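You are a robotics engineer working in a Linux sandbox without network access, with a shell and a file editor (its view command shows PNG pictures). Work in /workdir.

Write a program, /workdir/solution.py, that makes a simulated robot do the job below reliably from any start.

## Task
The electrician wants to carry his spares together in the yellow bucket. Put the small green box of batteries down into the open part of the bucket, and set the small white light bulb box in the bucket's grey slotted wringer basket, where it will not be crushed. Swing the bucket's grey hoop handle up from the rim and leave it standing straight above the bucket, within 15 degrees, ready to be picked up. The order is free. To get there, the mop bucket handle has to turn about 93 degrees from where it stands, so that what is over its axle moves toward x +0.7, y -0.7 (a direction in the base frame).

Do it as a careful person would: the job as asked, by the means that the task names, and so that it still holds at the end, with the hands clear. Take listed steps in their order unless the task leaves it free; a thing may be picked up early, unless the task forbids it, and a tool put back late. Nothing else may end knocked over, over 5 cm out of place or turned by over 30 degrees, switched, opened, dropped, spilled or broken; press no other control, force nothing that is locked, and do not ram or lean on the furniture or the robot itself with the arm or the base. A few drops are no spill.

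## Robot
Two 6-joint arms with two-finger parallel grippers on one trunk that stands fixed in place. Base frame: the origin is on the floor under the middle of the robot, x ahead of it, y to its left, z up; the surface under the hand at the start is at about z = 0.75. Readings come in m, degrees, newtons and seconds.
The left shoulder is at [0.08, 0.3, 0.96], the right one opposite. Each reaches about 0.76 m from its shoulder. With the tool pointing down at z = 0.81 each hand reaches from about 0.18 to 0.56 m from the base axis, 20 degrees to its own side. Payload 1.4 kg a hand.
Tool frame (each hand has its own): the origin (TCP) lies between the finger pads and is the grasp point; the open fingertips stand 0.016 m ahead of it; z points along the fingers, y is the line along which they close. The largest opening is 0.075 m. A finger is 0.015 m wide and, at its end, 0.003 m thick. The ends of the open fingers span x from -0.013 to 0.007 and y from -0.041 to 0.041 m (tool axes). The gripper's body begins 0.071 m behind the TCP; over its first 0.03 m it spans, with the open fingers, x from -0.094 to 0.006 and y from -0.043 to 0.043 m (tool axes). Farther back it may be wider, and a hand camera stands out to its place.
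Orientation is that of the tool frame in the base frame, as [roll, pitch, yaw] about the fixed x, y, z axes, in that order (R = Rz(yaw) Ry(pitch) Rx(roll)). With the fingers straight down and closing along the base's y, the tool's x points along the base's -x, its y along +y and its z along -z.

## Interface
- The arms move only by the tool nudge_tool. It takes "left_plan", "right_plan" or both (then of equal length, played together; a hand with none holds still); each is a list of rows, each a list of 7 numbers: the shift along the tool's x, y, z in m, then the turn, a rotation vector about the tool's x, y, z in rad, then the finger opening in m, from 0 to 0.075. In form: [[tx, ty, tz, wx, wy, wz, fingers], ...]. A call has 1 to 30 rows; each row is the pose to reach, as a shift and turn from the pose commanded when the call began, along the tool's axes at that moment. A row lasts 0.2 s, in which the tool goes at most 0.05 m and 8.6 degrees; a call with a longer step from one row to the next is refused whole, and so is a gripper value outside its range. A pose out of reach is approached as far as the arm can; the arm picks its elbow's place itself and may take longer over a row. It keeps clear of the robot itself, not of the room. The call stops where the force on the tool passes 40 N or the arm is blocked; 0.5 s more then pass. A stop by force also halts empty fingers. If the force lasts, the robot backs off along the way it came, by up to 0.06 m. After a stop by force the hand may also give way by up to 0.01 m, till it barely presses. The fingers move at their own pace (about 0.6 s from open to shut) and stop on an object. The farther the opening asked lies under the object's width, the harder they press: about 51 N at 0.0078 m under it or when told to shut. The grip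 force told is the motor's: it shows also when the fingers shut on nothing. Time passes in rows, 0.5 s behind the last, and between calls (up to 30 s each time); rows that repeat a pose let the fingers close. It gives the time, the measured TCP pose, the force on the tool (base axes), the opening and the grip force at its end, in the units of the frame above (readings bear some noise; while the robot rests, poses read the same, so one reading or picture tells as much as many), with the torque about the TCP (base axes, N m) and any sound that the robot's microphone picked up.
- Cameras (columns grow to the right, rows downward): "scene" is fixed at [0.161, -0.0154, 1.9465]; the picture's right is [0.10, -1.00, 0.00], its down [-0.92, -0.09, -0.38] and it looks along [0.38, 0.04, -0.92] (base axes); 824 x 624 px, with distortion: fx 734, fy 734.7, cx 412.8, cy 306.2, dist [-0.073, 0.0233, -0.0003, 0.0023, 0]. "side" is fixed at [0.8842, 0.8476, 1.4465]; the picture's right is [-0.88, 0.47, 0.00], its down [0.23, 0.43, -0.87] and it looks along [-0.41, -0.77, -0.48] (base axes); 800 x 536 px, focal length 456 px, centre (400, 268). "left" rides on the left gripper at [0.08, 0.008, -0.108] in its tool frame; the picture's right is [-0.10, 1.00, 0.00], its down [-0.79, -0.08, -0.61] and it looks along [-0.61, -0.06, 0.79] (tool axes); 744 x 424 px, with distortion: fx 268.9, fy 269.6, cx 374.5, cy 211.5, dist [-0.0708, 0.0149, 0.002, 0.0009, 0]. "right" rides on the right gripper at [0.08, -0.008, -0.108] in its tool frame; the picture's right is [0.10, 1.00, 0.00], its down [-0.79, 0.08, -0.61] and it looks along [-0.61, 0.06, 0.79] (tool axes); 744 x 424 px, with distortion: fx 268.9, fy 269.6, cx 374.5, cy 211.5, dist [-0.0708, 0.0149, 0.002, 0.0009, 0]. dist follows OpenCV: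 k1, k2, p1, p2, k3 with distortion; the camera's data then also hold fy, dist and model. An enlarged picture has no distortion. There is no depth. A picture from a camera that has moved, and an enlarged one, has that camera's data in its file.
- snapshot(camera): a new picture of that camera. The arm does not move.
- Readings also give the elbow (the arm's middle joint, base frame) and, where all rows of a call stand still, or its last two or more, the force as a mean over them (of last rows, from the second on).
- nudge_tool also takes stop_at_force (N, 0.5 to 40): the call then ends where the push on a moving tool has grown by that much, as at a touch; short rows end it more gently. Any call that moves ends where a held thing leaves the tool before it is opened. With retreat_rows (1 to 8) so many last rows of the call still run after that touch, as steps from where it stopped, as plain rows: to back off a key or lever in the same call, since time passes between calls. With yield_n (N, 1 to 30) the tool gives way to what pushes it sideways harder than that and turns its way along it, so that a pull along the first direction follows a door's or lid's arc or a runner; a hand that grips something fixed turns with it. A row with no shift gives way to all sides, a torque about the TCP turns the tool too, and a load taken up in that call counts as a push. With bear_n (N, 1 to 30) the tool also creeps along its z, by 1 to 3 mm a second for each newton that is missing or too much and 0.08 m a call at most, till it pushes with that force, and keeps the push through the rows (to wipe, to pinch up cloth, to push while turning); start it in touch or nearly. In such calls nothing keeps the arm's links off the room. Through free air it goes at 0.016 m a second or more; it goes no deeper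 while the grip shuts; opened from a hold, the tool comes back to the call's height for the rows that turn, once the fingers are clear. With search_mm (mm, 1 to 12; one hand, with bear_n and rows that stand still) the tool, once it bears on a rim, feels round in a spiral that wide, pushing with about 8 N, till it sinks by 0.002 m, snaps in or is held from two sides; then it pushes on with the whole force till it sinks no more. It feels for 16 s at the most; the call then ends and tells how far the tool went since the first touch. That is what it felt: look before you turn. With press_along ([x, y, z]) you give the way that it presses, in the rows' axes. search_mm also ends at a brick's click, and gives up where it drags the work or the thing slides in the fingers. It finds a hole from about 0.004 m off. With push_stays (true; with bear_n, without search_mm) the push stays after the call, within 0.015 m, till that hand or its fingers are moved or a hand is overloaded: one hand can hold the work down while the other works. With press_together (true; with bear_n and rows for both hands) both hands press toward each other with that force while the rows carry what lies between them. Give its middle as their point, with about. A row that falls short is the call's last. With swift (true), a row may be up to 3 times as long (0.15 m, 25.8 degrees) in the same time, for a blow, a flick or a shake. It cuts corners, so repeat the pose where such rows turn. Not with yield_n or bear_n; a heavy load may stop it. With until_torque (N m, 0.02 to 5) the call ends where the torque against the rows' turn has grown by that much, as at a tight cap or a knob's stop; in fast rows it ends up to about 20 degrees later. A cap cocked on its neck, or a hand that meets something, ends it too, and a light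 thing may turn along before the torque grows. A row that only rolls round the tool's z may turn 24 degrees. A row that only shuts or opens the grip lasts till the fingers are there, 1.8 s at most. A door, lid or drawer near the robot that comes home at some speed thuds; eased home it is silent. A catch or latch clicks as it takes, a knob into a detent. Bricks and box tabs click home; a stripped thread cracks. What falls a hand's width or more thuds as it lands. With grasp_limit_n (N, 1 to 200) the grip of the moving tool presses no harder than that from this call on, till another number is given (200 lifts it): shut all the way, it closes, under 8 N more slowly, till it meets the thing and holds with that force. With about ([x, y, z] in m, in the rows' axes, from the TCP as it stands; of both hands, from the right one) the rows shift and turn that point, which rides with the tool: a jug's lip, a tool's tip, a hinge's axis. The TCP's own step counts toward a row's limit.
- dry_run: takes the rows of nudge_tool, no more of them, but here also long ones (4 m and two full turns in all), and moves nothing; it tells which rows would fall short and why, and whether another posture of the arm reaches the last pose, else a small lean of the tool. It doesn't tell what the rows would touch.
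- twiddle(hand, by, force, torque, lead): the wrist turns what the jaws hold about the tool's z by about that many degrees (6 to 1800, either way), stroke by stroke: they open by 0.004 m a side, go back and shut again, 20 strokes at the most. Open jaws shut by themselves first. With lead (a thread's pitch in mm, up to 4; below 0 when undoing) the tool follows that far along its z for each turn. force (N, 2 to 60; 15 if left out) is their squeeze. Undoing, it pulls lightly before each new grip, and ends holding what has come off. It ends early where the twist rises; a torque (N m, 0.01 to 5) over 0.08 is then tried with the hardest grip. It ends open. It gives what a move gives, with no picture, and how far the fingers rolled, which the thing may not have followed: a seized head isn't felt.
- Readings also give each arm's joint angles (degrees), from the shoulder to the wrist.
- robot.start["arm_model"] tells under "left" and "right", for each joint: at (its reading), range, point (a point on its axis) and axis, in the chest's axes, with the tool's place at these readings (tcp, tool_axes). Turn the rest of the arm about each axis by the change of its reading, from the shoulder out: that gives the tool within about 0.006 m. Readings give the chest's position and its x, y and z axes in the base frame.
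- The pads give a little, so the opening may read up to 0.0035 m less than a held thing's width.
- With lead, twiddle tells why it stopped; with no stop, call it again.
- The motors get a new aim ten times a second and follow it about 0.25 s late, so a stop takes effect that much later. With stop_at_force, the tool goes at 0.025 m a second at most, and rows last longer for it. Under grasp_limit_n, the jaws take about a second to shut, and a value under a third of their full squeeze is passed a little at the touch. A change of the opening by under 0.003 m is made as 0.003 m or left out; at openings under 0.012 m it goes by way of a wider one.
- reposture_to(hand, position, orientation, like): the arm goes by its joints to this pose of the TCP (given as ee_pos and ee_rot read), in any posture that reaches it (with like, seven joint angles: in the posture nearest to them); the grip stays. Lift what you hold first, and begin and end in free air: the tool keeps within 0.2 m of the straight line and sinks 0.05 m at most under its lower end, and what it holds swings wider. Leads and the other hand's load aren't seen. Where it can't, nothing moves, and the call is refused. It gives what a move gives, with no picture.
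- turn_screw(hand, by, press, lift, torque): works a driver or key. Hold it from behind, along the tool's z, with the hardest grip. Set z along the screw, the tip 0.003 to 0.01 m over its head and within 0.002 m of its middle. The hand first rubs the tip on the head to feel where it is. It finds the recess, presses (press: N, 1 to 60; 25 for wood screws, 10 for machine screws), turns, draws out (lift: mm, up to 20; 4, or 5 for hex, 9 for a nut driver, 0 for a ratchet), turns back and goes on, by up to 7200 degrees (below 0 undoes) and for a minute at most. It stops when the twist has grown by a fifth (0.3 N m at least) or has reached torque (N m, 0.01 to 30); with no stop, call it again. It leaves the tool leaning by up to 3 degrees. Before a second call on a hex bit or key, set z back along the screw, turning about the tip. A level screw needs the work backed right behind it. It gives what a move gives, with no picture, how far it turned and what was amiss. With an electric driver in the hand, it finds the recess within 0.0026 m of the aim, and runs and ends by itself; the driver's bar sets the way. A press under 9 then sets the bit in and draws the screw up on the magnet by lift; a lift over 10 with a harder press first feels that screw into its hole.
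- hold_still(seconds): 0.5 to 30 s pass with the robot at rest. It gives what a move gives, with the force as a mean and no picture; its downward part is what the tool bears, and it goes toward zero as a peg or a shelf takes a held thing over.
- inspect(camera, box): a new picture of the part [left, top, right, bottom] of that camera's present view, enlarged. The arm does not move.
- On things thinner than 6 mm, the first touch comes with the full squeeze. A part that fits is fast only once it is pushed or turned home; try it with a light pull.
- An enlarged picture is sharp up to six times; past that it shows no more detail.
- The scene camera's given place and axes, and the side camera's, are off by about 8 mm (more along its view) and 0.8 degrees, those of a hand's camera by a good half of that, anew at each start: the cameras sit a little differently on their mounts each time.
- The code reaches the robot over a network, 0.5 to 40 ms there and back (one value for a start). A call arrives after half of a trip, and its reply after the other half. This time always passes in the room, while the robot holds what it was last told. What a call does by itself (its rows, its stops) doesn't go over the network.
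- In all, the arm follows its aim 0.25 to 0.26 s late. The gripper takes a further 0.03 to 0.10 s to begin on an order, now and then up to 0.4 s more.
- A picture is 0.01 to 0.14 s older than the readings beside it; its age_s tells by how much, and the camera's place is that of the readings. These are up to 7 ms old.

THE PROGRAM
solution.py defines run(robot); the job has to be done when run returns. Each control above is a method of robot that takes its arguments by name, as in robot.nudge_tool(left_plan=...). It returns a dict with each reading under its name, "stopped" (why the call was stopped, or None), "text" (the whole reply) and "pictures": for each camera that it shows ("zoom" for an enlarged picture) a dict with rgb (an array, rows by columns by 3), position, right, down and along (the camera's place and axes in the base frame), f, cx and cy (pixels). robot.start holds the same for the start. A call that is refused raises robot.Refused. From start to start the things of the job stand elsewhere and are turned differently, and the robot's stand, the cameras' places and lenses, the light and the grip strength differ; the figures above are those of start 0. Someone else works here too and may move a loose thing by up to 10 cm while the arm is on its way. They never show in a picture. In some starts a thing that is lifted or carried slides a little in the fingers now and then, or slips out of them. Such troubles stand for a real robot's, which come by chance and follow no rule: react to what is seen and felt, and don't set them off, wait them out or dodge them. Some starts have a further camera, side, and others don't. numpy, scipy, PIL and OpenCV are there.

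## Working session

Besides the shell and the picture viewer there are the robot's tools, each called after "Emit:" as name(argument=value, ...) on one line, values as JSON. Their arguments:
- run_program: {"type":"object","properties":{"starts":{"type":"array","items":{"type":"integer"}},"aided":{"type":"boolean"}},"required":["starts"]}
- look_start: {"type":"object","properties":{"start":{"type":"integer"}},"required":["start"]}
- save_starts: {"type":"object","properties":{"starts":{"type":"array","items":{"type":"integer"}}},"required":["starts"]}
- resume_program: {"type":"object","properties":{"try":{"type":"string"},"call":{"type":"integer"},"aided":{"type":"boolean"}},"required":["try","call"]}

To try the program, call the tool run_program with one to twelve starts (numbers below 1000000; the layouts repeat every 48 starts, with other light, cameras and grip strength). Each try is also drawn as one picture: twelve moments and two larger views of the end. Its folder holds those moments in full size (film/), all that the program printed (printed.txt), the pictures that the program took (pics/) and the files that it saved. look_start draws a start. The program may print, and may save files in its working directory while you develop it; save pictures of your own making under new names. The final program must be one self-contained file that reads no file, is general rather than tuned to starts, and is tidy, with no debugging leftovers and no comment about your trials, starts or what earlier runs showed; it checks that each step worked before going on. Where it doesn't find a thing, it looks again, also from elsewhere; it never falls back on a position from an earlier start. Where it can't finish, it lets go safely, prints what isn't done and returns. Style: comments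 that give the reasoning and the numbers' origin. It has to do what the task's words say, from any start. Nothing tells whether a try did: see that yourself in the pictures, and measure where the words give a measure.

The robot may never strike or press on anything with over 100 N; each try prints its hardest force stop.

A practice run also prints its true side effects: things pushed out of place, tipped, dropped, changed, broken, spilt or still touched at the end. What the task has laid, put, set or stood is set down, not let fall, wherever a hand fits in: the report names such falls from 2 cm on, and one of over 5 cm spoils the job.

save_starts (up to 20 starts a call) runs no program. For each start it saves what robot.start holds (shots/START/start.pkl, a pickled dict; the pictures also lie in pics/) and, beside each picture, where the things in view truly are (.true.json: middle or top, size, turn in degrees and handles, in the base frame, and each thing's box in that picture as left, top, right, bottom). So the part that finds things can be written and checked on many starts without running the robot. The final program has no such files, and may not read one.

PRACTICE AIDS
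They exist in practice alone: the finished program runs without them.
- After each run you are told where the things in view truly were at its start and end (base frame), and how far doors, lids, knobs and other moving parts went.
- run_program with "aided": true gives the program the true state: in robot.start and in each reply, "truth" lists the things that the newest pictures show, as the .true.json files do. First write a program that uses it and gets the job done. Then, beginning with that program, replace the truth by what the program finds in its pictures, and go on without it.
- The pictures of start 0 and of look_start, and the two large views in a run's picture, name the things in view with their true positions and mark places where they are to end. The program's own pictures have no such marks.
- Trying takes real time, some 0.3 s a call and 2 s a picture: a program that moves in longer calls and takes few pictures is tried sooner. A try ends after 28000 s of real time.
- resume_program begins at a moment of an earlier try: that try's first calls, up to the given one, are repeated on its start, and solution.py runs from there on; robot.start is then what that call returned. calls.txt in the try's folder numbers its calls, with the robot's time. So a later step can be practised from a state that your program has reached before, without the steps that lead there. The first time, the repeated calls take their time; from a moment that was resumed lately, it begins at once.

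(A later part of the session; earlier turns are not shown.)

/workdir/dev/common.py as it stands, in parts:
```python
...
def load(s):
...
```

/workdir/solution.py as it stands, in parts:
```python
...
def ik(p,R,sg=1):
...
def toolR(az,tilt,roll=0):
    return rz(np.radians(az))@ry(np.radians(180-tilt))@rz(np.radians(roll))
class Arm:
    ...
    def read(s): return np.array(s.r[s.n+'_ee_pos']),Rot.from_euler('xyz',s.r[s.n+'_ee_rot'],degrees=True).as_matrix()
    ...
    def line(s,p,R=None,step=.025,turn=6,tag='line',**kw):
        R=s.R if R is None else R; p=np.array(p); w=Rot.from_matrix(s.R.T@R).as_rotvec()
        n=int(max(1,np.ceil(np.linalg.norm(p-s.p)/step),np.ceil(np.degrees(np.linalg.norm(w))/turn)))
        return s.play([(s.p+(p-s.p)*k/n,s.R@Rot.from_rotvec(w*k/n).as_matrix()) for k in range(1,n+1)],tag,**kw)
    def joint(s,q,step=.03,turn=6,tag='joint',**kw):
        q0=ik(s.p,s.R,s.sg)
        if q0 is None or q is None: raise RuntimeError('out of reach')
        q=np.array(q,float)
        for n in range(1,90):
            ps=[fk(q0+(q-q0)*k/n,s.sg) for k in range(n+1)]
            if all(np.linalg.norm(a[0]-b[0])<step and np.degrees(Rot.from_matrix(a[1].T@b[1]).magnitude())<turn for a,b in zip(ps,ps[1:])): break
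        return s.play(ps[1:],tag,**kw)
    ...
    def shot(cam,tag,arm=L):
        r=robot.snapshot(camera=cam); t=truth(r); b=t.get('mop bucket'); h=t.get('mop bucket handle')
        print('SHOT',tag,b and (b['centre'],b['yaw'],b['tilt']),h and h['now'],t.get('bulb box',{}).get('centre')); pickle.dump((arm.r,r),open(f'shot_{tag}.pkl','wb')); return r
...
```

```bash
cd /workdir; ls; ls dev; ls runs; cat solution.py
```

```text
dev
pics
runs
shots
solution.py
start0
a.png
b.png
common.py
dry.py
fitb.py
gen1.py
kin.py
lib0.py
o1.txt
o2.txt
opt1.py
opt2.py
opt3.py
ov0.png
ov1.png
ov2.png
ov3.png
path1.py
shape.py
t1.py
t2.py
vis.py
004_start0
005_start0
006_start41
007_start41
008_start44
009_start41
010_start0
import numpy as np, pickle, cv2, faulthandler, sys
faulthandler.dump_traceback_later(1200, exit=True, file=sys.__stderr__)
from scipy.spatial.transform import Rotation as Rot
def rx(a): return Rot.from_rotvec([a,0,0]).as_matrix()
def ry(a): return Rot.from_rotvec([0,a,0]).as_matrix()
def rz(a): return Rot.from_rotvec([0,0,a]).as_matrix()
U=np.array([.7071,.7071,0]); V=np.array([-.7071,.7071,0]); Z=np.array([0,0,1.])
def fk(q,sg=1):
    q=np.radians(np.asarray(q,float))
    R1=rz(-sg*q[0]); S=np.array([0.06,0.3*sg,0.96])+R1@np.array([0.02,0,0])
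    E=S+R1@ry(q[1])@np.array([0,0,.264]); W=E+R1@ry(q[1]+q[2])@np.array([-0.06,0,0.245])
    R4=R1@ry(q[1]+q[2]+q[3]); X=W+R4@np.array([0,0,0.0739])
    R6=R4@rx(-sg*(q[4]-np.pi/2))@rz(-sg*q[5])
    return X+R6@np.array([0.044,0,0.1665]),R6
def ik(p,R,sg=1):
    X=p-R@np.array([0.044,0,0.1665])-[0.06,0.3*sg,0.96]
    a=np.arctan2(X[1],X[0]); M=rz(-a)@R
    ph=np.arctan2(M[0,2],M[2,2])%(2*np.pi); b=-np.arcsin(M[1,2]); c=np.arctan2(M[1,0],M[1,1])
    r=np.hypot(X[0],X[1])-.02-.0739*np.sin(ph); h=X[2]-.0739*np.cos(ph)
    L1,L2=.264,np.hypot(.06,.245); ce=(r*r+h*h-L1*L1-L2*L2)/(2*L1*L2)
    if abs(ce)>1: return None
    e=np.arccos(ce); q2=np.arctan2(r,h)-np.arctan2(L2*np.sin(e),L1+L2*np.cos(e)); q3=e+np.arctan2(.06,.245)
    return np.degrees([-sg*a,q2,q3,ph-q2-q3,np.pi/2-sg*b,-sg*c])
def toolR(az,tilt,roll=0):
    return rz(np.radians(az))@ry(np.radians(180-tilt))@rz(np.radians(roll))
class Arm:
    def __init__(s,robot,name):
        s.robot=robot; s.n=name; s.sg=1 if name=='left' else -1; s.r=robot.start; s.w=.075; s.p,s.R=s.read()
    def read(s): return np.array(s.r[s.n+'_ee_pos']),Rot.from_euler('xyz',s.r[s.n+'_ee_rot'],degrees=True).as_matrix()
    def q(s): return np.array(s.r[s.n+'_joint angles'])[[0,1,3,4,5,6]]
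    def log(s,tag=''):
        p,R=s.read(); r=s.r
        print(tag,'t',r['t'],'p',p,'err',((p-s.p)*1000).round(1),'rot',np.degrees(Rot.from_matrix(R@s.R.T).as_rotvec()).round(1),'F',r[s.n+'_wrist_force'],'w',r[s.n+'_grip_width'],r[s.n+'_grasp_force'],'q',s.q(),r['stopped'] or '',{k:v for k,v in r.items() if not k.startswith(('left_','right_','chest','left joints','right joints')) and k not in('t','text','pictures','stopped','truth')} or '')
    def repost(s,p,R):
        s.r=s.robot.reposture_to(hand=s.n,position=list(p),orientation=list(Rot.from_matrix(R).as_euler('xyz',degrees=True))); s.p,s.R=np.array(p),R; s.log('repost')
    def play(s,poses,tag='',**kw):
        for i in range(0,len(poses),30):
            ch=poses[i:i+30]
            rows=[[*map(float,s.R.T@(p-s.p)),*map(float,Rot.from_matrix(s.R.T@R).as_rotvec()),s.w] for p,R in ch]
            s.r=s.robot.nudge_tool(**{s.n+'_plan':rows},**kw); s.p,s.R=ch[-1]; s.log(tag)
            if s.r['stopped']: s.p,s.R=s.read(); return False
        return True
    def line(s,p,R=None,step=.025,turn=6,tag='line',**kw):
        R=s.R if R is None else R; p=np.array(p); w=Rot.from_matrix(s.R.T@R).as_rotvec()
        n=int(max(1,np.ceil(np.linalg.norm(p-s.p)/step),np.ceil(np.degrees(np.linalg.norm(w))/turn)))
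        return s.play([(s.p+(p-s.p)*k/n,s.R@Rot.from_rotvec(w*k/n).as_matrix()) for k in range(1,n+1)],tag,**kw)
    def joint(s,q,step=.03,turn=6,tag='joint',**kw):
        q0=ik(s.p,s.R,s.sg)
        if q0 is None or q is None: raise RuntimeError('out of reach')
        q=np.array(q,float)
        for n in range(1,90):
            ps=[fk(q0+(q-q0)*k/n,s.sg) for k in range(n+1)]
            if all(np.linalg.norm(a[0]-b[0])<step and np.degrees(Rot.from_matrix(a[1].T@b[1]).magnitude())<turn for a,b in zip(ps,ps[1:])): break
        return s.play(ps[1:],tag,**kw)
    def grip(s,w,n=1,**kw):
        s.w=w; return s.play([(s.p,s.R)]*n,'grip',**kw)
def truth(r):
    t={}
    for x in r['truth']:
        t['goal' if 'top' in x and x['name']=='mop bucket' else x['name']]=x
    return t
def bframe(r):
    t=truth(r)['mop bucket']; return np.array(t['centre'])*[1,1,0],np.radians(t['yaw']+180)
def settle(A,p,R,n=2,tag='settle'):
    for _ in range(n):
        pm,Rm=A.read(); A.line(A.p+(p-pm),R@Rm.T@A.R,tag=tag)
def rimpose(B,yaw,psi=25,tilt=58,z=1.012):
    a,b=.182,.133; t=np.arctan(b/a*np.tan(np.radians(psi)))
    return B+rz(yaw)@[a*np.cos(t),b*np.sin(t),z],toolR(np.degrees(yaw)+psi-90,tilt)
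from scipy.optimize import least_squares
def viewq(target,q5,q6,dist,z):
    def f(x):
        p,R=fk([*x,q5,q6]); c=p+R@[.08,.008,-.108]; d=R.T@(target-c); n=np.linalg.norm(d)
        return np.r_[(d/n-[-.27,-.03,.96])*3,n-dist,c[2]-z,max(0,x[3]-82)*.02]
    return [*least_squares(f,[25,10,60,70],bounds=([-20,-40,35,-80],[70,70,160,85]),max_nfev=60).x,q5,q6]
def bulbposes(b,B,yaw):
    c=B+rz(yaw)@[-.065,0,0]; d=c-[.06,-.3,0]; az=np.degrees(np.arctan2(d[1],d[0])); n=d/np.linalg.norm(d)
    for t in range(28,50,2):
        p=c-n*.03+Z*.995; q=ik(p,toolR(az,t),-1)
        if q is not None and q[2]>40: break
    return b-U*.012+Z*.036,toolR(45,t),p,toolR(az,t),t
def run(robot):
    L=Arm(robot,'left'); A=Arm(robot,'right'); B,yaw=bframe(robot.start); tr=truth(robot.start)
    def shot(cam,tag,arm=L):
        r=robot.snapshot(camera=cam); t=truth(r); b=t.get('mop bucket'); h=t.get('mop bucket handle')
        print('SHOT',tag,b and (b['centre'],b['yaw'],b['tilt']),h and h['now'],t.get('bulb box',{}).get('centre')); pickle.dump((arm.r,r),open(f'shot_{tag}.pkl','wb')); return r
    for n in ('battery box','bulb box'):
        x=[t for t in robot.start['truth'] if t['name']==n][0]; c=robot.start['pictures']['scene']; P=np.array(x['centre'])-c['position']
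        u,v=c['cx']+c['f']*(P@c['right'])/(P@c['along']),c['cy']+c['f']*(P@c['down'])/(P@c['along'])
        pickle.dump(robot.inspect(camera='scene',box=[max(0,int(u-80)),max(0,int(v-60)),min(823,int(u+80)),min(623,int(v+60))]),open(f'zoom_{n[:3]}.pkl','wb'))
    b=np.array(tr['battery box']['centre']); d=b-[.06,.3,0]; az=np.degrees(np.arctan2(d[1],d[0]))
    L.joint(ik(L.p+Z*.1,L.R))
    for k,(back,z,t) in enumerate([(.12,.90,45),(.08,.85,60)]):
        L.joint(ik(b*[1,1,0]-rz(np.radians(az))[:,0]*back+Z*z,toolR(az,t))); shot('left','bat%d'%k)
    L.joint([0,10,70,55,90,0])
    for k,(q5,q6) in enumerate([(90,0),(90,45),(70,45),(68,85),(110,20)]):
        L.joint(viewq(B+Z*1.0,q5,q6,.36,1.25),step=.045,turn=8); shot('left','v%d'%k)
    L.joint([0,0,75,55,90,0],step=.045,turn=8)
    g,Rg,p,Rp,t=bulbposes(np.array(tr['bulb box']['centre']),B,yaw); print('tilt',t)
    A.line(A.p+Z*.1-[.03,0,0]); A.joint(ik(g-Rg[:,2]*.05+Z*.06,Rg,-1)); shot('right','bulb0',A)
    A.line(g-Rg[:,2]*.05); settle(A,g-Rg[:,2]*.05,Rg,1); r=shot('right','bulb1',A)
    g,Rg,p,Rp,t=bulbposes(np.array(truth(r)['bulb box']['centre']),B,yaw)
    A.line(g+A.p-A.read()[0],step=.012); shot('right','bulb2',A); A.grip(0,grasp_limit_n=10)
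    A.line(g+Z*.30-U*.02); shot('right','bulb3',A); A.joint(ik(p+Z*.15-Rp[:,2]*.04,Rp,-1)); shot('right','bulb4',A)
    A.line(p+Z*.03,step=.02); shot('right','bulb5',A); A.line(p-Z*.005,step=.007); A.grip(.07); A.line(p+Z*.07-Rp[:,2]*.06); shot('right','bulb6',A)
    A.joint([-10,-10,100,50,90,0],step=.045,turn=8)
    hp=lambda a,r=.143: B+rz(yaw)@[0,r*np.sin(np.radians(a)),.996+r*np.cos(np.radians(a))]
    R=toolR(np.degrees(yaw)-90+5,88,-90); p=hp(93,.154); L.w=.04
    L.joint(ik(p-R[:,2]*.06,R),step=.045,turn=8); settle(L,p-R[:,2]*.06,R,1); shot('left','hoop0')
    off=L.p-L.read()[0]; L.line(p+off,step=.01); shot('left','hoop1'); L.grip(0,grasp_limit_n=15); shot('side','hoop2')
    off=L.p-p
    for a0 in (93,62,31):
        L.play([(hp(a)+off-R[:,2]*.011,R) for a in np.linspace(a0,a0-31,7)[1:]],'hoop'); shot('side','hoop%d'%a0)
    L.grip(.04); L.line(L.p-R[:,2]*.08); shot('left','end'); shot('scene','end2')
```

```bash
cd /workdir/dev; cat common.py; echo ------; cat vis.py; echo ------; cat dry.py
```

```text
import pickle, json, numpy as np, cv2, glob, os
def load(s):
    st=pickle.load(open(f'/workdir/shots/{s}/start.pkl','rb'))
    tr={}
    for cam in ('side','left','right','scene'):
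        p=f'/workdir/shots/{s}/pics/000_{cam}.true.json'
        if os.path.exists(p):
            for t in json.load(open(p))['things']:
                n=t['name']
                if 'top' in t and n=='mop bucket': n='goal'
                tr[n]=t
    return st,tr
def tile(ims,cols):
    h=max(i.shape[0] for i in ims); w=max(i.shape[1] for i in ims)
    rows=(len(ims)+cols-1)//cols
    out=np.zeros((rows*h,cols*w,3),np.uint8)
    for k,i in enumerate(ims):
        out[(k//cols)*h:(k//cols)*h+i.shape[0],(k%cols)*w:(k%cols)*w+i.shape[1]]=i
    return out
def save(p,rgb): cv2.imwrite(p,np.ascontiguousarray(rgb[:,:,::-1]))
def proj(c,P):
    P=np.asarray(P,float)-np.asarray(c['position'])
    z=P@np.asarray(c['along']); x=P@np.asarray(c['right'])/z; y=P@np.asarray(c['down'])/z
    if c.get('dist') is not None:
        k1,k2,p1,p2,k3=c['dist']; r=x*x+y*y; g=1+k1*r+k2*r*r+k3*r**3
        x,y=x*g+2*p1*x*y+p2*(r+2*x*x), y*g+p1*(r+2*y*y)+2*p2*x*y
    return np.stack([c['f']*x+c['cx'],c.get('fy',c['f'])*y+c['cy']],-1)
def ray(c,uv):
    uv=np.asarray(uv,float)
    xd=(uv[...,0]-c['cx'])/c['f']; yd=(uv[...,1]-c['cy'])/c.get('fy',c['f']); x,y=xd,yd
    if c.get('dist') is not None:
        k1,k2,p1,p2,k3=c['dist']
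        for _ in range(12):
            r=x*x+y*y; g=1+k1*r+k2*r*r+k3*r**3
            x,y=(xd-2*p1*x*y-p2*(r+2*x*x))/g,(yd-p1*(r+2*y*y)-2*p2*x*y)/g
    return x[...,None]*np.asarray(c['right'])+y[...,None]*np.asarray(c['down'])+np.asarray(c['along'])
def onz(c,uv,z):
    d=ray(c,uv); p=np.asarray(c['position']); return p+d*((z-p[2])/d[...,2])[...,None]
def ortho(c,o,ex,ey,hx,hy,res=0.001,grid=0.05):
    a=np.arange(-hx,hx,res); b=np.arange(hy,-hy,-res)
    A,B=np.meshgrid(a,b)
    uv=proj(c,np.asarray(o)+A[...,None]*np.asarray(ex)+B[...,None]*np.asarray(ey)).astype(np.float32)
    im=cv2.remap(c['rgb'],uv[...,0],uv[...,1],cv2.INTER_CUBIC)
    if grid:
        for x in np.arange(-10,11)*grid:
            for y in np.arange(-10,11)*grid:
                cv2.drawMarker(im,(int(round((x+hx)/res)),int(round((hy-y)/res))),(255,0,0) if x==0 or y==0 else (0,255,255),cv2.MARKER_CROSS,5)
    return im
def gam(im,g=0.6): return (255*(im/255.)**g).astype(np.uint8)
U=np.array([.7071,.7071,0]); V=np.array([-.7071,.7071,0])
from scipy.spatial.transform import Rotation as Rot
def pose(r,h): return np.array(r[h+'_ee_pos']),Rot.from_euler('xyz',r[h+'_ee_rot'],degrees=True).as_matrix()
def lastrun(n=1): return sorted(glob.glob('/workdir/runs/*'))[-n]
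------
import cv2
import numpy as np
from scipy.spatial.transform import Rotation as Rot
from common import proj as project, ray as rays
Z=np.array([0,0,1.])
def rz(deg): return Rot.from_euler('z',deg,degrees=True).as_matrix()

def yellowness(c):
    r, g, b = c[..., 0], c[..., 1], c[..., 2]
    return (np.minimum(r, g) - b - 0.5 * np.abs(g - 0.8 * r)) / (r + g + 10)

def sample(img, uv):
    uv = np.asarray(uv, np.float32)
    flat = uv.reshape(-1, 2)
    pad = np.resize(flat, (-(-max(len(flat),1) // 1000) * 1000, 2)).reshape(-1, 1000, 2)
    out = cv2.remap(img, pad, None, cv2.INTER_LINEAR, borderMode=cv2.BORDER_REPLICATE)
    return out.reshape(-1, *img.shape[2:])[:len(flat)].reshape(*uv.shape[:-1], *img.shape[2:])

def edges(cam, floor=2.0):
    img = cv2.GaussianBlur(cam['rgb'].astype(np.float32), (0, 0), 1.1)
    gx, gy = (cv2.Sobel(img, cv2.CV_32F, a, 1 - a, scale=1 / 8) for a in (1, 0))
    xx, yy, xy = (gx * gx).sum(2), (gy * gy).sum(2), (gx * gy).sum(2)
    mag = np.sqrt((xx + yy + np.hypot(xx - yy, 2 * xy)) / 2)
    row, col = np.nonzero(mag[4:-4, 4:-4] > floor)
    row, col = row + 4, col + 4
    a = 0.5 * np.arctan2(2 * xy[row, col], xx[row, col] - yy[row, col])
    uv, n = np.stack([col, row], 1).astype(float), np.stack([np.cos(a), np.sin(a)], 1)
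    lo, mid, hi = sample(mag, uv - n), mag[row, col], sample(mag, uv + n)
    k = (mid > lo) & (mid >= hi)
    uv = uv[k] + n[k] * (0.5 * (lo - hi)[k] / (lo + hi - 2 * mid)[k])[:, None]
    return img, uv, n[k], mid[k]

def outline(cam, score, level, step):
    img, uv, n, mag = edges(cam)
    a, b = score(sample(img, uv - 3 * n)), score(sample(img, uv + 3 * n))
    n = np.where((a > b)[:, None], n, -n)
    k = (np.maximum(a, b) > level) & (np.abs(a - b) > step) & (np.minimum(a, b) < level + 0.02)
    return uv[k], n[k]

S=dict(la=.182,lb=.133,lw=.004,lz=1.012,lh=.008,a0=.160,b0=.114,a1=.178,b1=.130,cu=-.065,r0=.066,r1=.108,cz=.903,rr=.113,rz=1.034,rh=.006,
       ha=.193,hb=.143,hw=.007,hh=.006,hz=.996,ang=93.,cv=.137,cw=.025,ct=1.038,cb=1.01,ce=.19)
def oval(u, v, a, b):
    k = np.sqrt((u / a) ** 2 + (v / b) ** 2) + 1e-9
    return (k - 1) * k / (np.sqrt((u / a ** 2) ** 2 + (v / b ** 2) ** 2) + 1e-9)
def solid(*gaps, r=0.002):
    g = [x + r for x in gaps]
    return np.sqrt(sum(np.maximum(x, 0) ** 2 for x in g)) + np.minimum(np.maximum.reduce(g), 0) - r
def lip(u,v,z): return solid(np.abs(oval(u,v,S['la'],S['lb']))-S['lw'],np.abs(z-S['lz'])-S['lh'])
def wall(u,v,z):
    s=(z-.75)/.25
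    return solid(oval(u,v,S['a0']+s*(S['a1']-S['a0']),S['b0']+s*(S['b1']-S['b0'])),np.abs(z-.88)-.13,r=.004)
def basket(u,v,z):
    r=np.hypot(u-S['cu'],v)
    cone=solid((r-S['r0']-(z-.903)/.13*(S['r1']-S['r0']))*.95,np.maximum(S['cz']-z,z-1.033))
    return np.minimum(cone,solid(r-S['rr'],np.abs(z-S['rz'])-S['rh']))
def clips(u,v,z):
    h=np.maximum(z-S['ct'],S['cb']-z)
    return np.minimum(solid(np.abs(u-S['cu'])-S['cw'],np.maximum(np.abs(v)-S['cv'],.11-np.abs(v)),h),solid(np.maximum(-u-S['ce'],u+.17),np.abs(v)-S['cw'],h))
def hoop(u,v,z):
    s,c=np.sin(np.radians(S['ang'])),np.cos(np.radians(S['ang']))
    out,off=v*s+(z-S['hz'])*c,v*c-(z-S['hz'])*s
    return solid(np.abs(oval(u,out,S['ha'],S['hb']))-S['hw'],np.abs(off)-S['hh'],-out-.01,r=.004)
BUCKET=[(lip,1),(wall,1),(basket,-1),(clips,-1),(hoop,-1)]

def graze(part, o, d, mid, radius):
    t0 = d @ (mid - o)
    t = np.maximum(t0[:, None] + np.linspace(-radius, radius, 41), 0.02)
    span = radius / 20
    for _ in range(3):
        P = o + d[:, None] * t[..., None]
        g = part(P[..., 0], P[..., 1], P[..., 2])
        k = g.argmin(1); i = np.arange(len(d))
        best, gap = t[i, k], g[i, k]
        t = best[:, None] + np.linspace(-span, span, 9)
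        span /= 4
    return best, gap

def match(parts, mid, radius, cam, uv, n, pose):
    p, R = pose
    d = rays(cam, uv); side = rays(cam, uv + n); d /= np.linalg.norm(d, axis=1)[:, None]
    side = side / np.linalg.norm(side, axis=1)[:, None] - d; px = np.linalg.norm(side, axis=1); side /= px[:, None]
    o, d, side = R.T @ (cam['position'] - p), d @ R, side @ R
    res, pts, nrm, which, scale = np.full(len(d), 1e3), np.zeros_like(d), np.zeros_like(d), np.zeros(len(d), int), np.ones(len(d))
    along = np.cross(d, side)
    for j, (part, sign) in enumerate(parts):
        t, gap = graze(part, o, d, mid, radius)
        P = o + d * t[:, None]
        h = .0015
        g = np.stack([part(*(P + h*e).T) - part(*(P - h*e).T) for e in (side, along)], 1)
        g /= np.linalg.norm(g, axis=1)[:, None] + 1e-12
        r = gap / (t * px)
        ok = (sign * g[:, 0] > 0.85) & (np.abs(r) < np.abs(res))
        res[ok], pts[ok], which[ok], scale[ok] = r[ok], P[ok], j, (t * px)[ok]
        nrm[ok] = (g[:, :1] * side + g[:, 1:] * along)[ok]
    return res, pts, nrm, scale, which

def fit(parts, mid, radius, cam, uv, n, pose, sigma, scales):
    p0, R0 = p, R = pose
    c0 = p0 + R0 @ mid
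    for s in scales:
        res, pts, nrm, scale, _ = match(parts, mid, radius, cam, uv, n, (p, R))
        c = p + R @ mid
        N = nrm @ R.T
        J = -np.hstack([N, np.cross((pts - mid) @ R.T, N)]) / scale[:, None]
        w = 1 / (1 + (res / s) ** 2) ** 2 / s ** 2 * 60 / max(len(res), 60)
        off = np.r_[c - c0, Rot.from_matrix(R @ R0.T).as_rotvec()]
        step = -np.linalg.solve(J.T @ (J * w[:, None]) + np.diag(sigma ** -2.), J.T @ (w * res) + off / sigma ** 2)
        R = Rot.from_rotvec(step[3:]).as_matrix() @ R
        p = c + step[:3] - R @ mid
    return (p, R), res
MID=np.array([0,0,.97])
def near(cam,uv,c,radius):
    d=rays(cam,uv); d/=np.linalg.norm(d,axis=1)[:,None]; return np.linalg.norm(np.cross(d,c-cam['position']),axis=1)<radius
def thin(uv,n,k):
    i=np.linspace(0,len(uv)-1,min(k,len(uv))).astype(int); return uv[i],n[i]
def drawfit(cam,uv,res,pose=None,g=.7):
    im=(255*(cam['rgb']/255.)**g).astype(np.uint8).copy()
    for p,r in zip(uv,res): cv2.circle(im,(int(round(p[0])),int(round(p[1]))),1,(0,255,0) if abs(r)<1 else (255,0,255) if abs(r)>4 else (255,0,0) if r>0 else (0,0,255),-1)
    return im
------
# offline check of a practice program against an ideal robot
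import sys,faulthandler,os
from common import *
import importlib.util
sp=importlib.util.spec_from_file_location('sol','/workdir/solution.py'); m=importlib.util.module_from_spec(sp); sp.loader.exec_module(m)
faulthandler.dump_traceback_later(60,exit=True); os.makedirs('/tmp/dry',exist_ok=True); os.chdir('/tmp/dry')
class R:
    def __init__(s,k):
        s.start,tr=load(k); s.start['truth']=[t for n,t in tr.items()]; s.st=dict(s.start); s.n=0
    def nudge_tool(s,**kw):
        for h,sg in(('left',1),('right',-1)):
            if h+'_plan' in kw:
                p0,R0=pose(s.st,h); pp,RR=p0,R0
                for r in kw[h+'_plan']:
                    p,Rm=p0+R0@r[:3],R0@Rot.from_rotvec(r[3:6]).as_matrix(); q=m.ik(p,Rm,sg); s.n+=1
                    assert np.linalg.norm(p-pp)<.0501 and Rot.from_matrix(Rm@RR.T).magnitude()<.151
                    if q is None or abs(q[3])>88 or abs(q[4]-90)>88 or abs(q[5])>118 or q[2]>175: print('LIMIT',h,q,file=sys.stderr)
                    pp,RR=p,Rm
                s.st=dict(s.st); s.st[h+'_ee_pos']=list(p); s.st[h+'_ee_rot']=list(Rot.from_matrix(Rm).as_euler('xyz',degrees=True)); s.st[h+'_joint angles']=list(np.insert(q,2,0).round())
        s.st.pop('arm_model',0); return s.st
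    def snapshot(s,**k): return s.st
    inspect=snapshot
for k in map(int,sys.argv[1:]):
    r=R(k); m.run(r); print('rows',r.n,file=sys.stderr)
```

```bash
cd /workdir && python3 - <<'E'
s=open('solution.py').read()
s=s.replace("def run(robot):","""def easy(p,az,t0,sg):
    for t in range(t0,90,2):
        q=ik(p,toolR(az,t),sg)
        if q is not None and q[2]>35 and q[3]<82: return q
def run(robot):""")
s=s.replace("A.line(g+Z*.30-U*.02); shot('right','bulb3',A); A.joint(ik(p+Z*.15-Rp[:,2]*.04,Rp,-1)); shot('right','bulb4',A)",
"az=np.degrees(np.arctan2(Rp[1,2],Rp[0,2])); A.line(g+Z*.10-U*.01); A.joint(easy(g+Z*.33-U*.01,45,t,-1)); shot('right','bulb3',A); A.joint(easy(p+Z*.17,az,t,-1)); shot('right','bulb4',A); A.joint(easy(p+Z*.09,az,t,-1))")
s=s.replace("A.line(p+Z*.03,step=.02); shot('right','bulb5',A)","A.joint(easy(p+Z*.03,az,t,-1),step=.02); shot('right','bulb5',A)")
s=s.replace("A.line(p+Z*.07-Rp[:,2]*.06); shot('right','bulb6',A)","A.line(A.p-Rp[:,2]*.04); A.joint(easy(p+Z*.12-Rp[:,2]*.05,az,t,-1)); shot('right','bulb6',A)")
open('solution.py','w').write(s)
E
cd dev && timeout 100 python3 dry.py 22 18 2>&1 | cut -c1-200 | grep -v "^joint\|^line\|^settle" | tail -60; python3 -c "
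from common import *
for k in (22,18):
    st,tr=load(k); print(k,list(st['pictures']),tr['mop bucket']['centre'],tr['battery box']['centre'],tr['battery box']['yaw'])"
```

```text
SHOT bat1 ([0.542, -0.059, 0.895], -135.0, 0) 93.0 [0.278, -0.186, 0.8]
SHOT v0 ([0.542, -0.059, 0.895], -135.0, 0) 93.0 [0.278, -0.186, 0.8]
SHOT v1 ([0.542, -0.059, 0.895], -135.0, 0) 93.0 [0.278, -0.186, 0.8]
SHOT v2 ([0.542, -0.059, 0.895], -135.0, 0) 93.0 [0.278, -0.186, 0.8]
SHOT v3 ([0.542, -0.059, 0.895], -135.0, 0) 93.0 [0.278, -0.186, 0.8]
SHOT v4 ([0.542, -0.059, 0.895], -135.0, 0) 93.0 [0.278, -0.186, 0.8]
tilt 28
SHOT bulb0 ([0.542, -0.059, 0.895], -135.0, 0) 93.0 [0.278, -0.186, 0.8]
SHOT bulb1 ([0.542, -0.059, 0.895], -135.0, 0) 93.0 [0.278, -0.186, 0.8]
SHOT bulb2 ([0.542, -0.059, 0.895], -135.0, 0) 93.0 [0.278, -0.186, 0.8]
grip t 0.0 p [ 0.2695148 -0.1944852  0.836    ] err [0. 0. 0.] rot [ 0. -0. -0.] F [-0.1, -0.6, 1.2] w 0.0751 0.0 q [ 23. -13. 153.  14.  80. -19.]  
SHOT bulb3 ([0.542, -0.059, 0.895], -135.0, 0) 93.0 [0.278, -0.186, 0.8]
SHOT bulb4 ([0.542, -0.059, 0.895], -135.0, 0) 93.0 [0.278, -0.186, 0.8]
SHOT bulb5 ([0.542, -0.059, 0.895], -135.0, 0) 93.0 [0.278, -0.186, 0.8]
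grip t 0.0 p [ 0.46865277 -0.11721127  0.99      ] err [-0.  0.  0.] rot [ 0. -0. -0.] F [-0.1, -0.6, 1.2] w 0.0751 0.0 q [24. 23. 77. 53. 90.  0.]  
SHOT bulb6 ([0.542, -0.059, 0.895], -135.0, 0) 93.0 [0.278, -0.186, 0.8]
SHOT hoop0 ([0.542, -0.059, 0.895], -135.0, 0) 93.0 [0.278, -0.186, 0.8]
SHOT hoop1 ([0.542, -0.059, 0.895], -135.0, 0) 93.0 [0.278, -0.186, 0.8]
grip t 0.0 p [0.43325479 0.04974521 0.98794026] err [-0. -0.  0.] rot [-0. -0. -0.] F [0.4, -0.6, 0.2] w 0.0751 0.1 q [ 22.  16. 147. -71.  72.  89.]  
SHOT hoop2 ([0.542, -0.059, 0.895], -135.0, 0) 93.0 [0.278, -0.186, 0.8]
hoop t 0.0 p [0.44429828 0.03734672 1.06351833] err [-0.  0.  0.] rot [-0. -0. -0.] F [0.4, -0.6, 0.2] w 0.0751 0.1 q [ 23.   3. 138. -49.  73.  89.]  
SHOT hoop93 ([0.542, -0.059, 0.895], -135.0, 0) 93.0 [0.278, -0.186, 0.8]
hoop t 0.0 p [4.81499915e-01 1.45085343e-04 1.11895882e+00] err [-0.  0.  0.] rot [-0. -0. -0.] F [0.4, -0.6, 0.2] w 0.0751 0.1 q [ 26.   7. 119. -34.  76.  90.]  
SHOT hoop62 ([0.542, -0.059, 0.895], -135.0, 0) 93.0 [0.278, -0.186, 0.8]
hoop t 0.0 p [ 0.53357864 -0.05193364  1.13938389] err [-0.  0.  0.] rot [-0. -0. -0.] F [0.4, -0.6, 0.2] w 0.0751 0.1 q [ 29.  20.  97. -25.  79.  90.]  
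SHOT hoop31 ([0.542, -0.059, 0.895], -135.0, 0) 93.0 [0.278, -0.186, 0.8]
grip t 0.0 p [ 0.53357864 -0.05193364  1.13938389] err [-0.  0.  0.] rot [-0. -0. -0.] F [0.4, -0.6, 0.2] w 0.0751 0.1 q [ 29.  20.  97. -25.  79.  90.]  
SHOT end ([0.542, -0.059, 0.895], -135.0, 0) 93.0 [0.278, -0.186, 0.8]
SHOT end2 ([0.542, -0.059, 0.895], -135.0, 0) 93.0 [0.278, -0.186, 0.8]
SHOT bat0 ([0.648, -0.024, 0.895], -135.0, 0) 93.0 [0.384, -0.151, 0.8]
SHOT bat1 ([0.648, -0.024, 0.895], -135.0, 0) 93.0 [0.384, -0.151, 0.8]
SHOT v0 ([0.648, -0.024, 0.895], -135.0, 0) 93.0 [0.384, -0.151, 0.8]
SHOT v1 ([0.648, -0.024, 0.895], -135.0, 0) 93.0 [0.384, -0.151, 0.8]
SHOTrows 190
 v2 ([0.648, -0.024, 0.895], -135.0, 0) 93.0 [0.384, -0.151, 0.8]
SHOT v3 ([0.648, -0.024, 0.895], -135.0, 0) 93.0 [0.384, -0.151, 0.8]
SHOT v4 ([0.648, -0.024, 0.895], -135.0, 0) 93.0 [0.384, -0.151, 0.8]
tilt 38
SHOT bulb0 ([0.648, -0.024, 0.895], -135.0, 0) 93.0 [0.384, -0.151, 0.8]
SHOT bulb1 ([0.648, -0.024, 0.895], -135.0, 0) 93.0 [0.384, -0.151, 0.8]
SHOT bulb2 ([0.648, -0.024, 0.895], -135.0, 0) 93.0 [0.384, -0.151, 0.8]
grip t 0.0 p [ 0.3755148 -0.1594852  0.836    ] err [-0.  0.  0.] rot [-0.  0.  0.] F [0.0, 0.3, -1.1] w 0.0751 0.0 q [ 19.   7. 138.  -0.  74. -21.]  
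SHOT bulb3 ([0.648, -0.024, 0.895], -135.0, 0) 93.0 [0.384, -0.151, 0.8]
SHOT bulb4 ([0.648, -0.024, 0.895], -135.0, 0) 93.0 [0.384, -0.151, 0.8]
SHOT bulb5 ([0.648, -0.024, 0.895], -135.0, 0) 93.0 [0.384, -0.151, 0.8]
grip t 0.0 p [ 0.57442212 -0.081682    0.99      ] err [-0.  0.  0.] rot [ 0. -0.  0.] F [0.0, 0.3, -1.1] w 0.0751 0.0 q [23. 40. 55. 45. 90. -0.]  
SHOT bulb6 ([0.648, -0.024, 0.895], -135.0, 0) 93.0 [0.384, -0.151, 0.8]
SHOT hoop0 ([0.648, -0.024, 0.895], -135.0, 0) 93.0 [0.384, -0.151, 0.8]
SHOT hoop1 ([0.648, -0.024, 0.895], -135.0, 0) 93.0 [0.384, -0.151, 0.8]
grip t 0.0 p [0.53925479 0.08474521 0.98794026] err [ 0. -0.  0.] rot [ 0. -0.  0.] F [-0.3, -0.2, 0.0] w 0.0751 0.0 q [ 11.  30. 124. -61.  61.  89.]  
SHOT hoop2 ([0.648, -0.024, 0.895], -135.0, 0) 93.0 [0.384, -0.151, 0.8]
hoop t 0.0 p [0.55029828 0.07234672 1.06351833] err [-0. -0.  0.] rot [ 0. -0.  0.] F [-0.3, -0.2, 0.0] w 0.0751 0.0 q [ 13.  21. 115. -44.  63.  89.]  
SHOT hoop93 ([0.648, -0.024, 0.895], -135.0, 0) 93.0 [0.384, -0.151, 0.8]
hoop t 0.0 p [0.58749992 0.03514509 1.11895882] err [-0. -0.  0.] rot [-0. -0.  0.] F [-0.3, -0.2, 0.0] w 0.0751 0.0 q [ 16.  25.  96. -28.  66.  89.]  
SHOT hoop62 ([0.648, -0.024, 0.895], -135.0, 0) 93.0 [0.384, -0.151, 0.8]
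hoop t 0.0 p [ 0.63957864 -0.01693364  1.13938389] err [-0. -0.  0.] rot [-0. -0.  0.] F [-0.3, -0.2, 0.0] w 0.0751 0.0 q [ 20.  39.  69. -16.  70.  89.]  
SHOT hoop31 ([0.648, -0.024, 0.895], -135.0, 0) 93.0 [0.384, -0.151, 0.8]
grip t 0.0 p [ 0.63957864 -0.01693364  1.13938389] err [-0. -0.  0.] rot [-0. -0.  0.] F [-0.3, -0.2, 0.0] w 0.0751 0.0 q [ 20.  39.  69. -16.  70.  89.]  
SHOT end ([0.648, -0.024, 0.895], -135.0, 0) 93.0 [0.384, -0.151, 0.8]
SHOT end2 ([0.648, -0.024, 0.895], -135.0, 0) 93.0 [0.384, -0.151, 0.8]
22 ['scene', 'right', 'left', 'side'] [0.542, -0.059, 0.895] [0.721, 0.327, 0.78] -52.0
18 ['scene', 'right', 'left', 'side'] [0.648, -0.024, 0.895] [0.758, 0.288, 0.78] -49.0
```

```bash
cd /workdir/dev && timeout 100 python3 dry.py 22 18 2>&1 | grep -c LIMIT
```

```text
0
```

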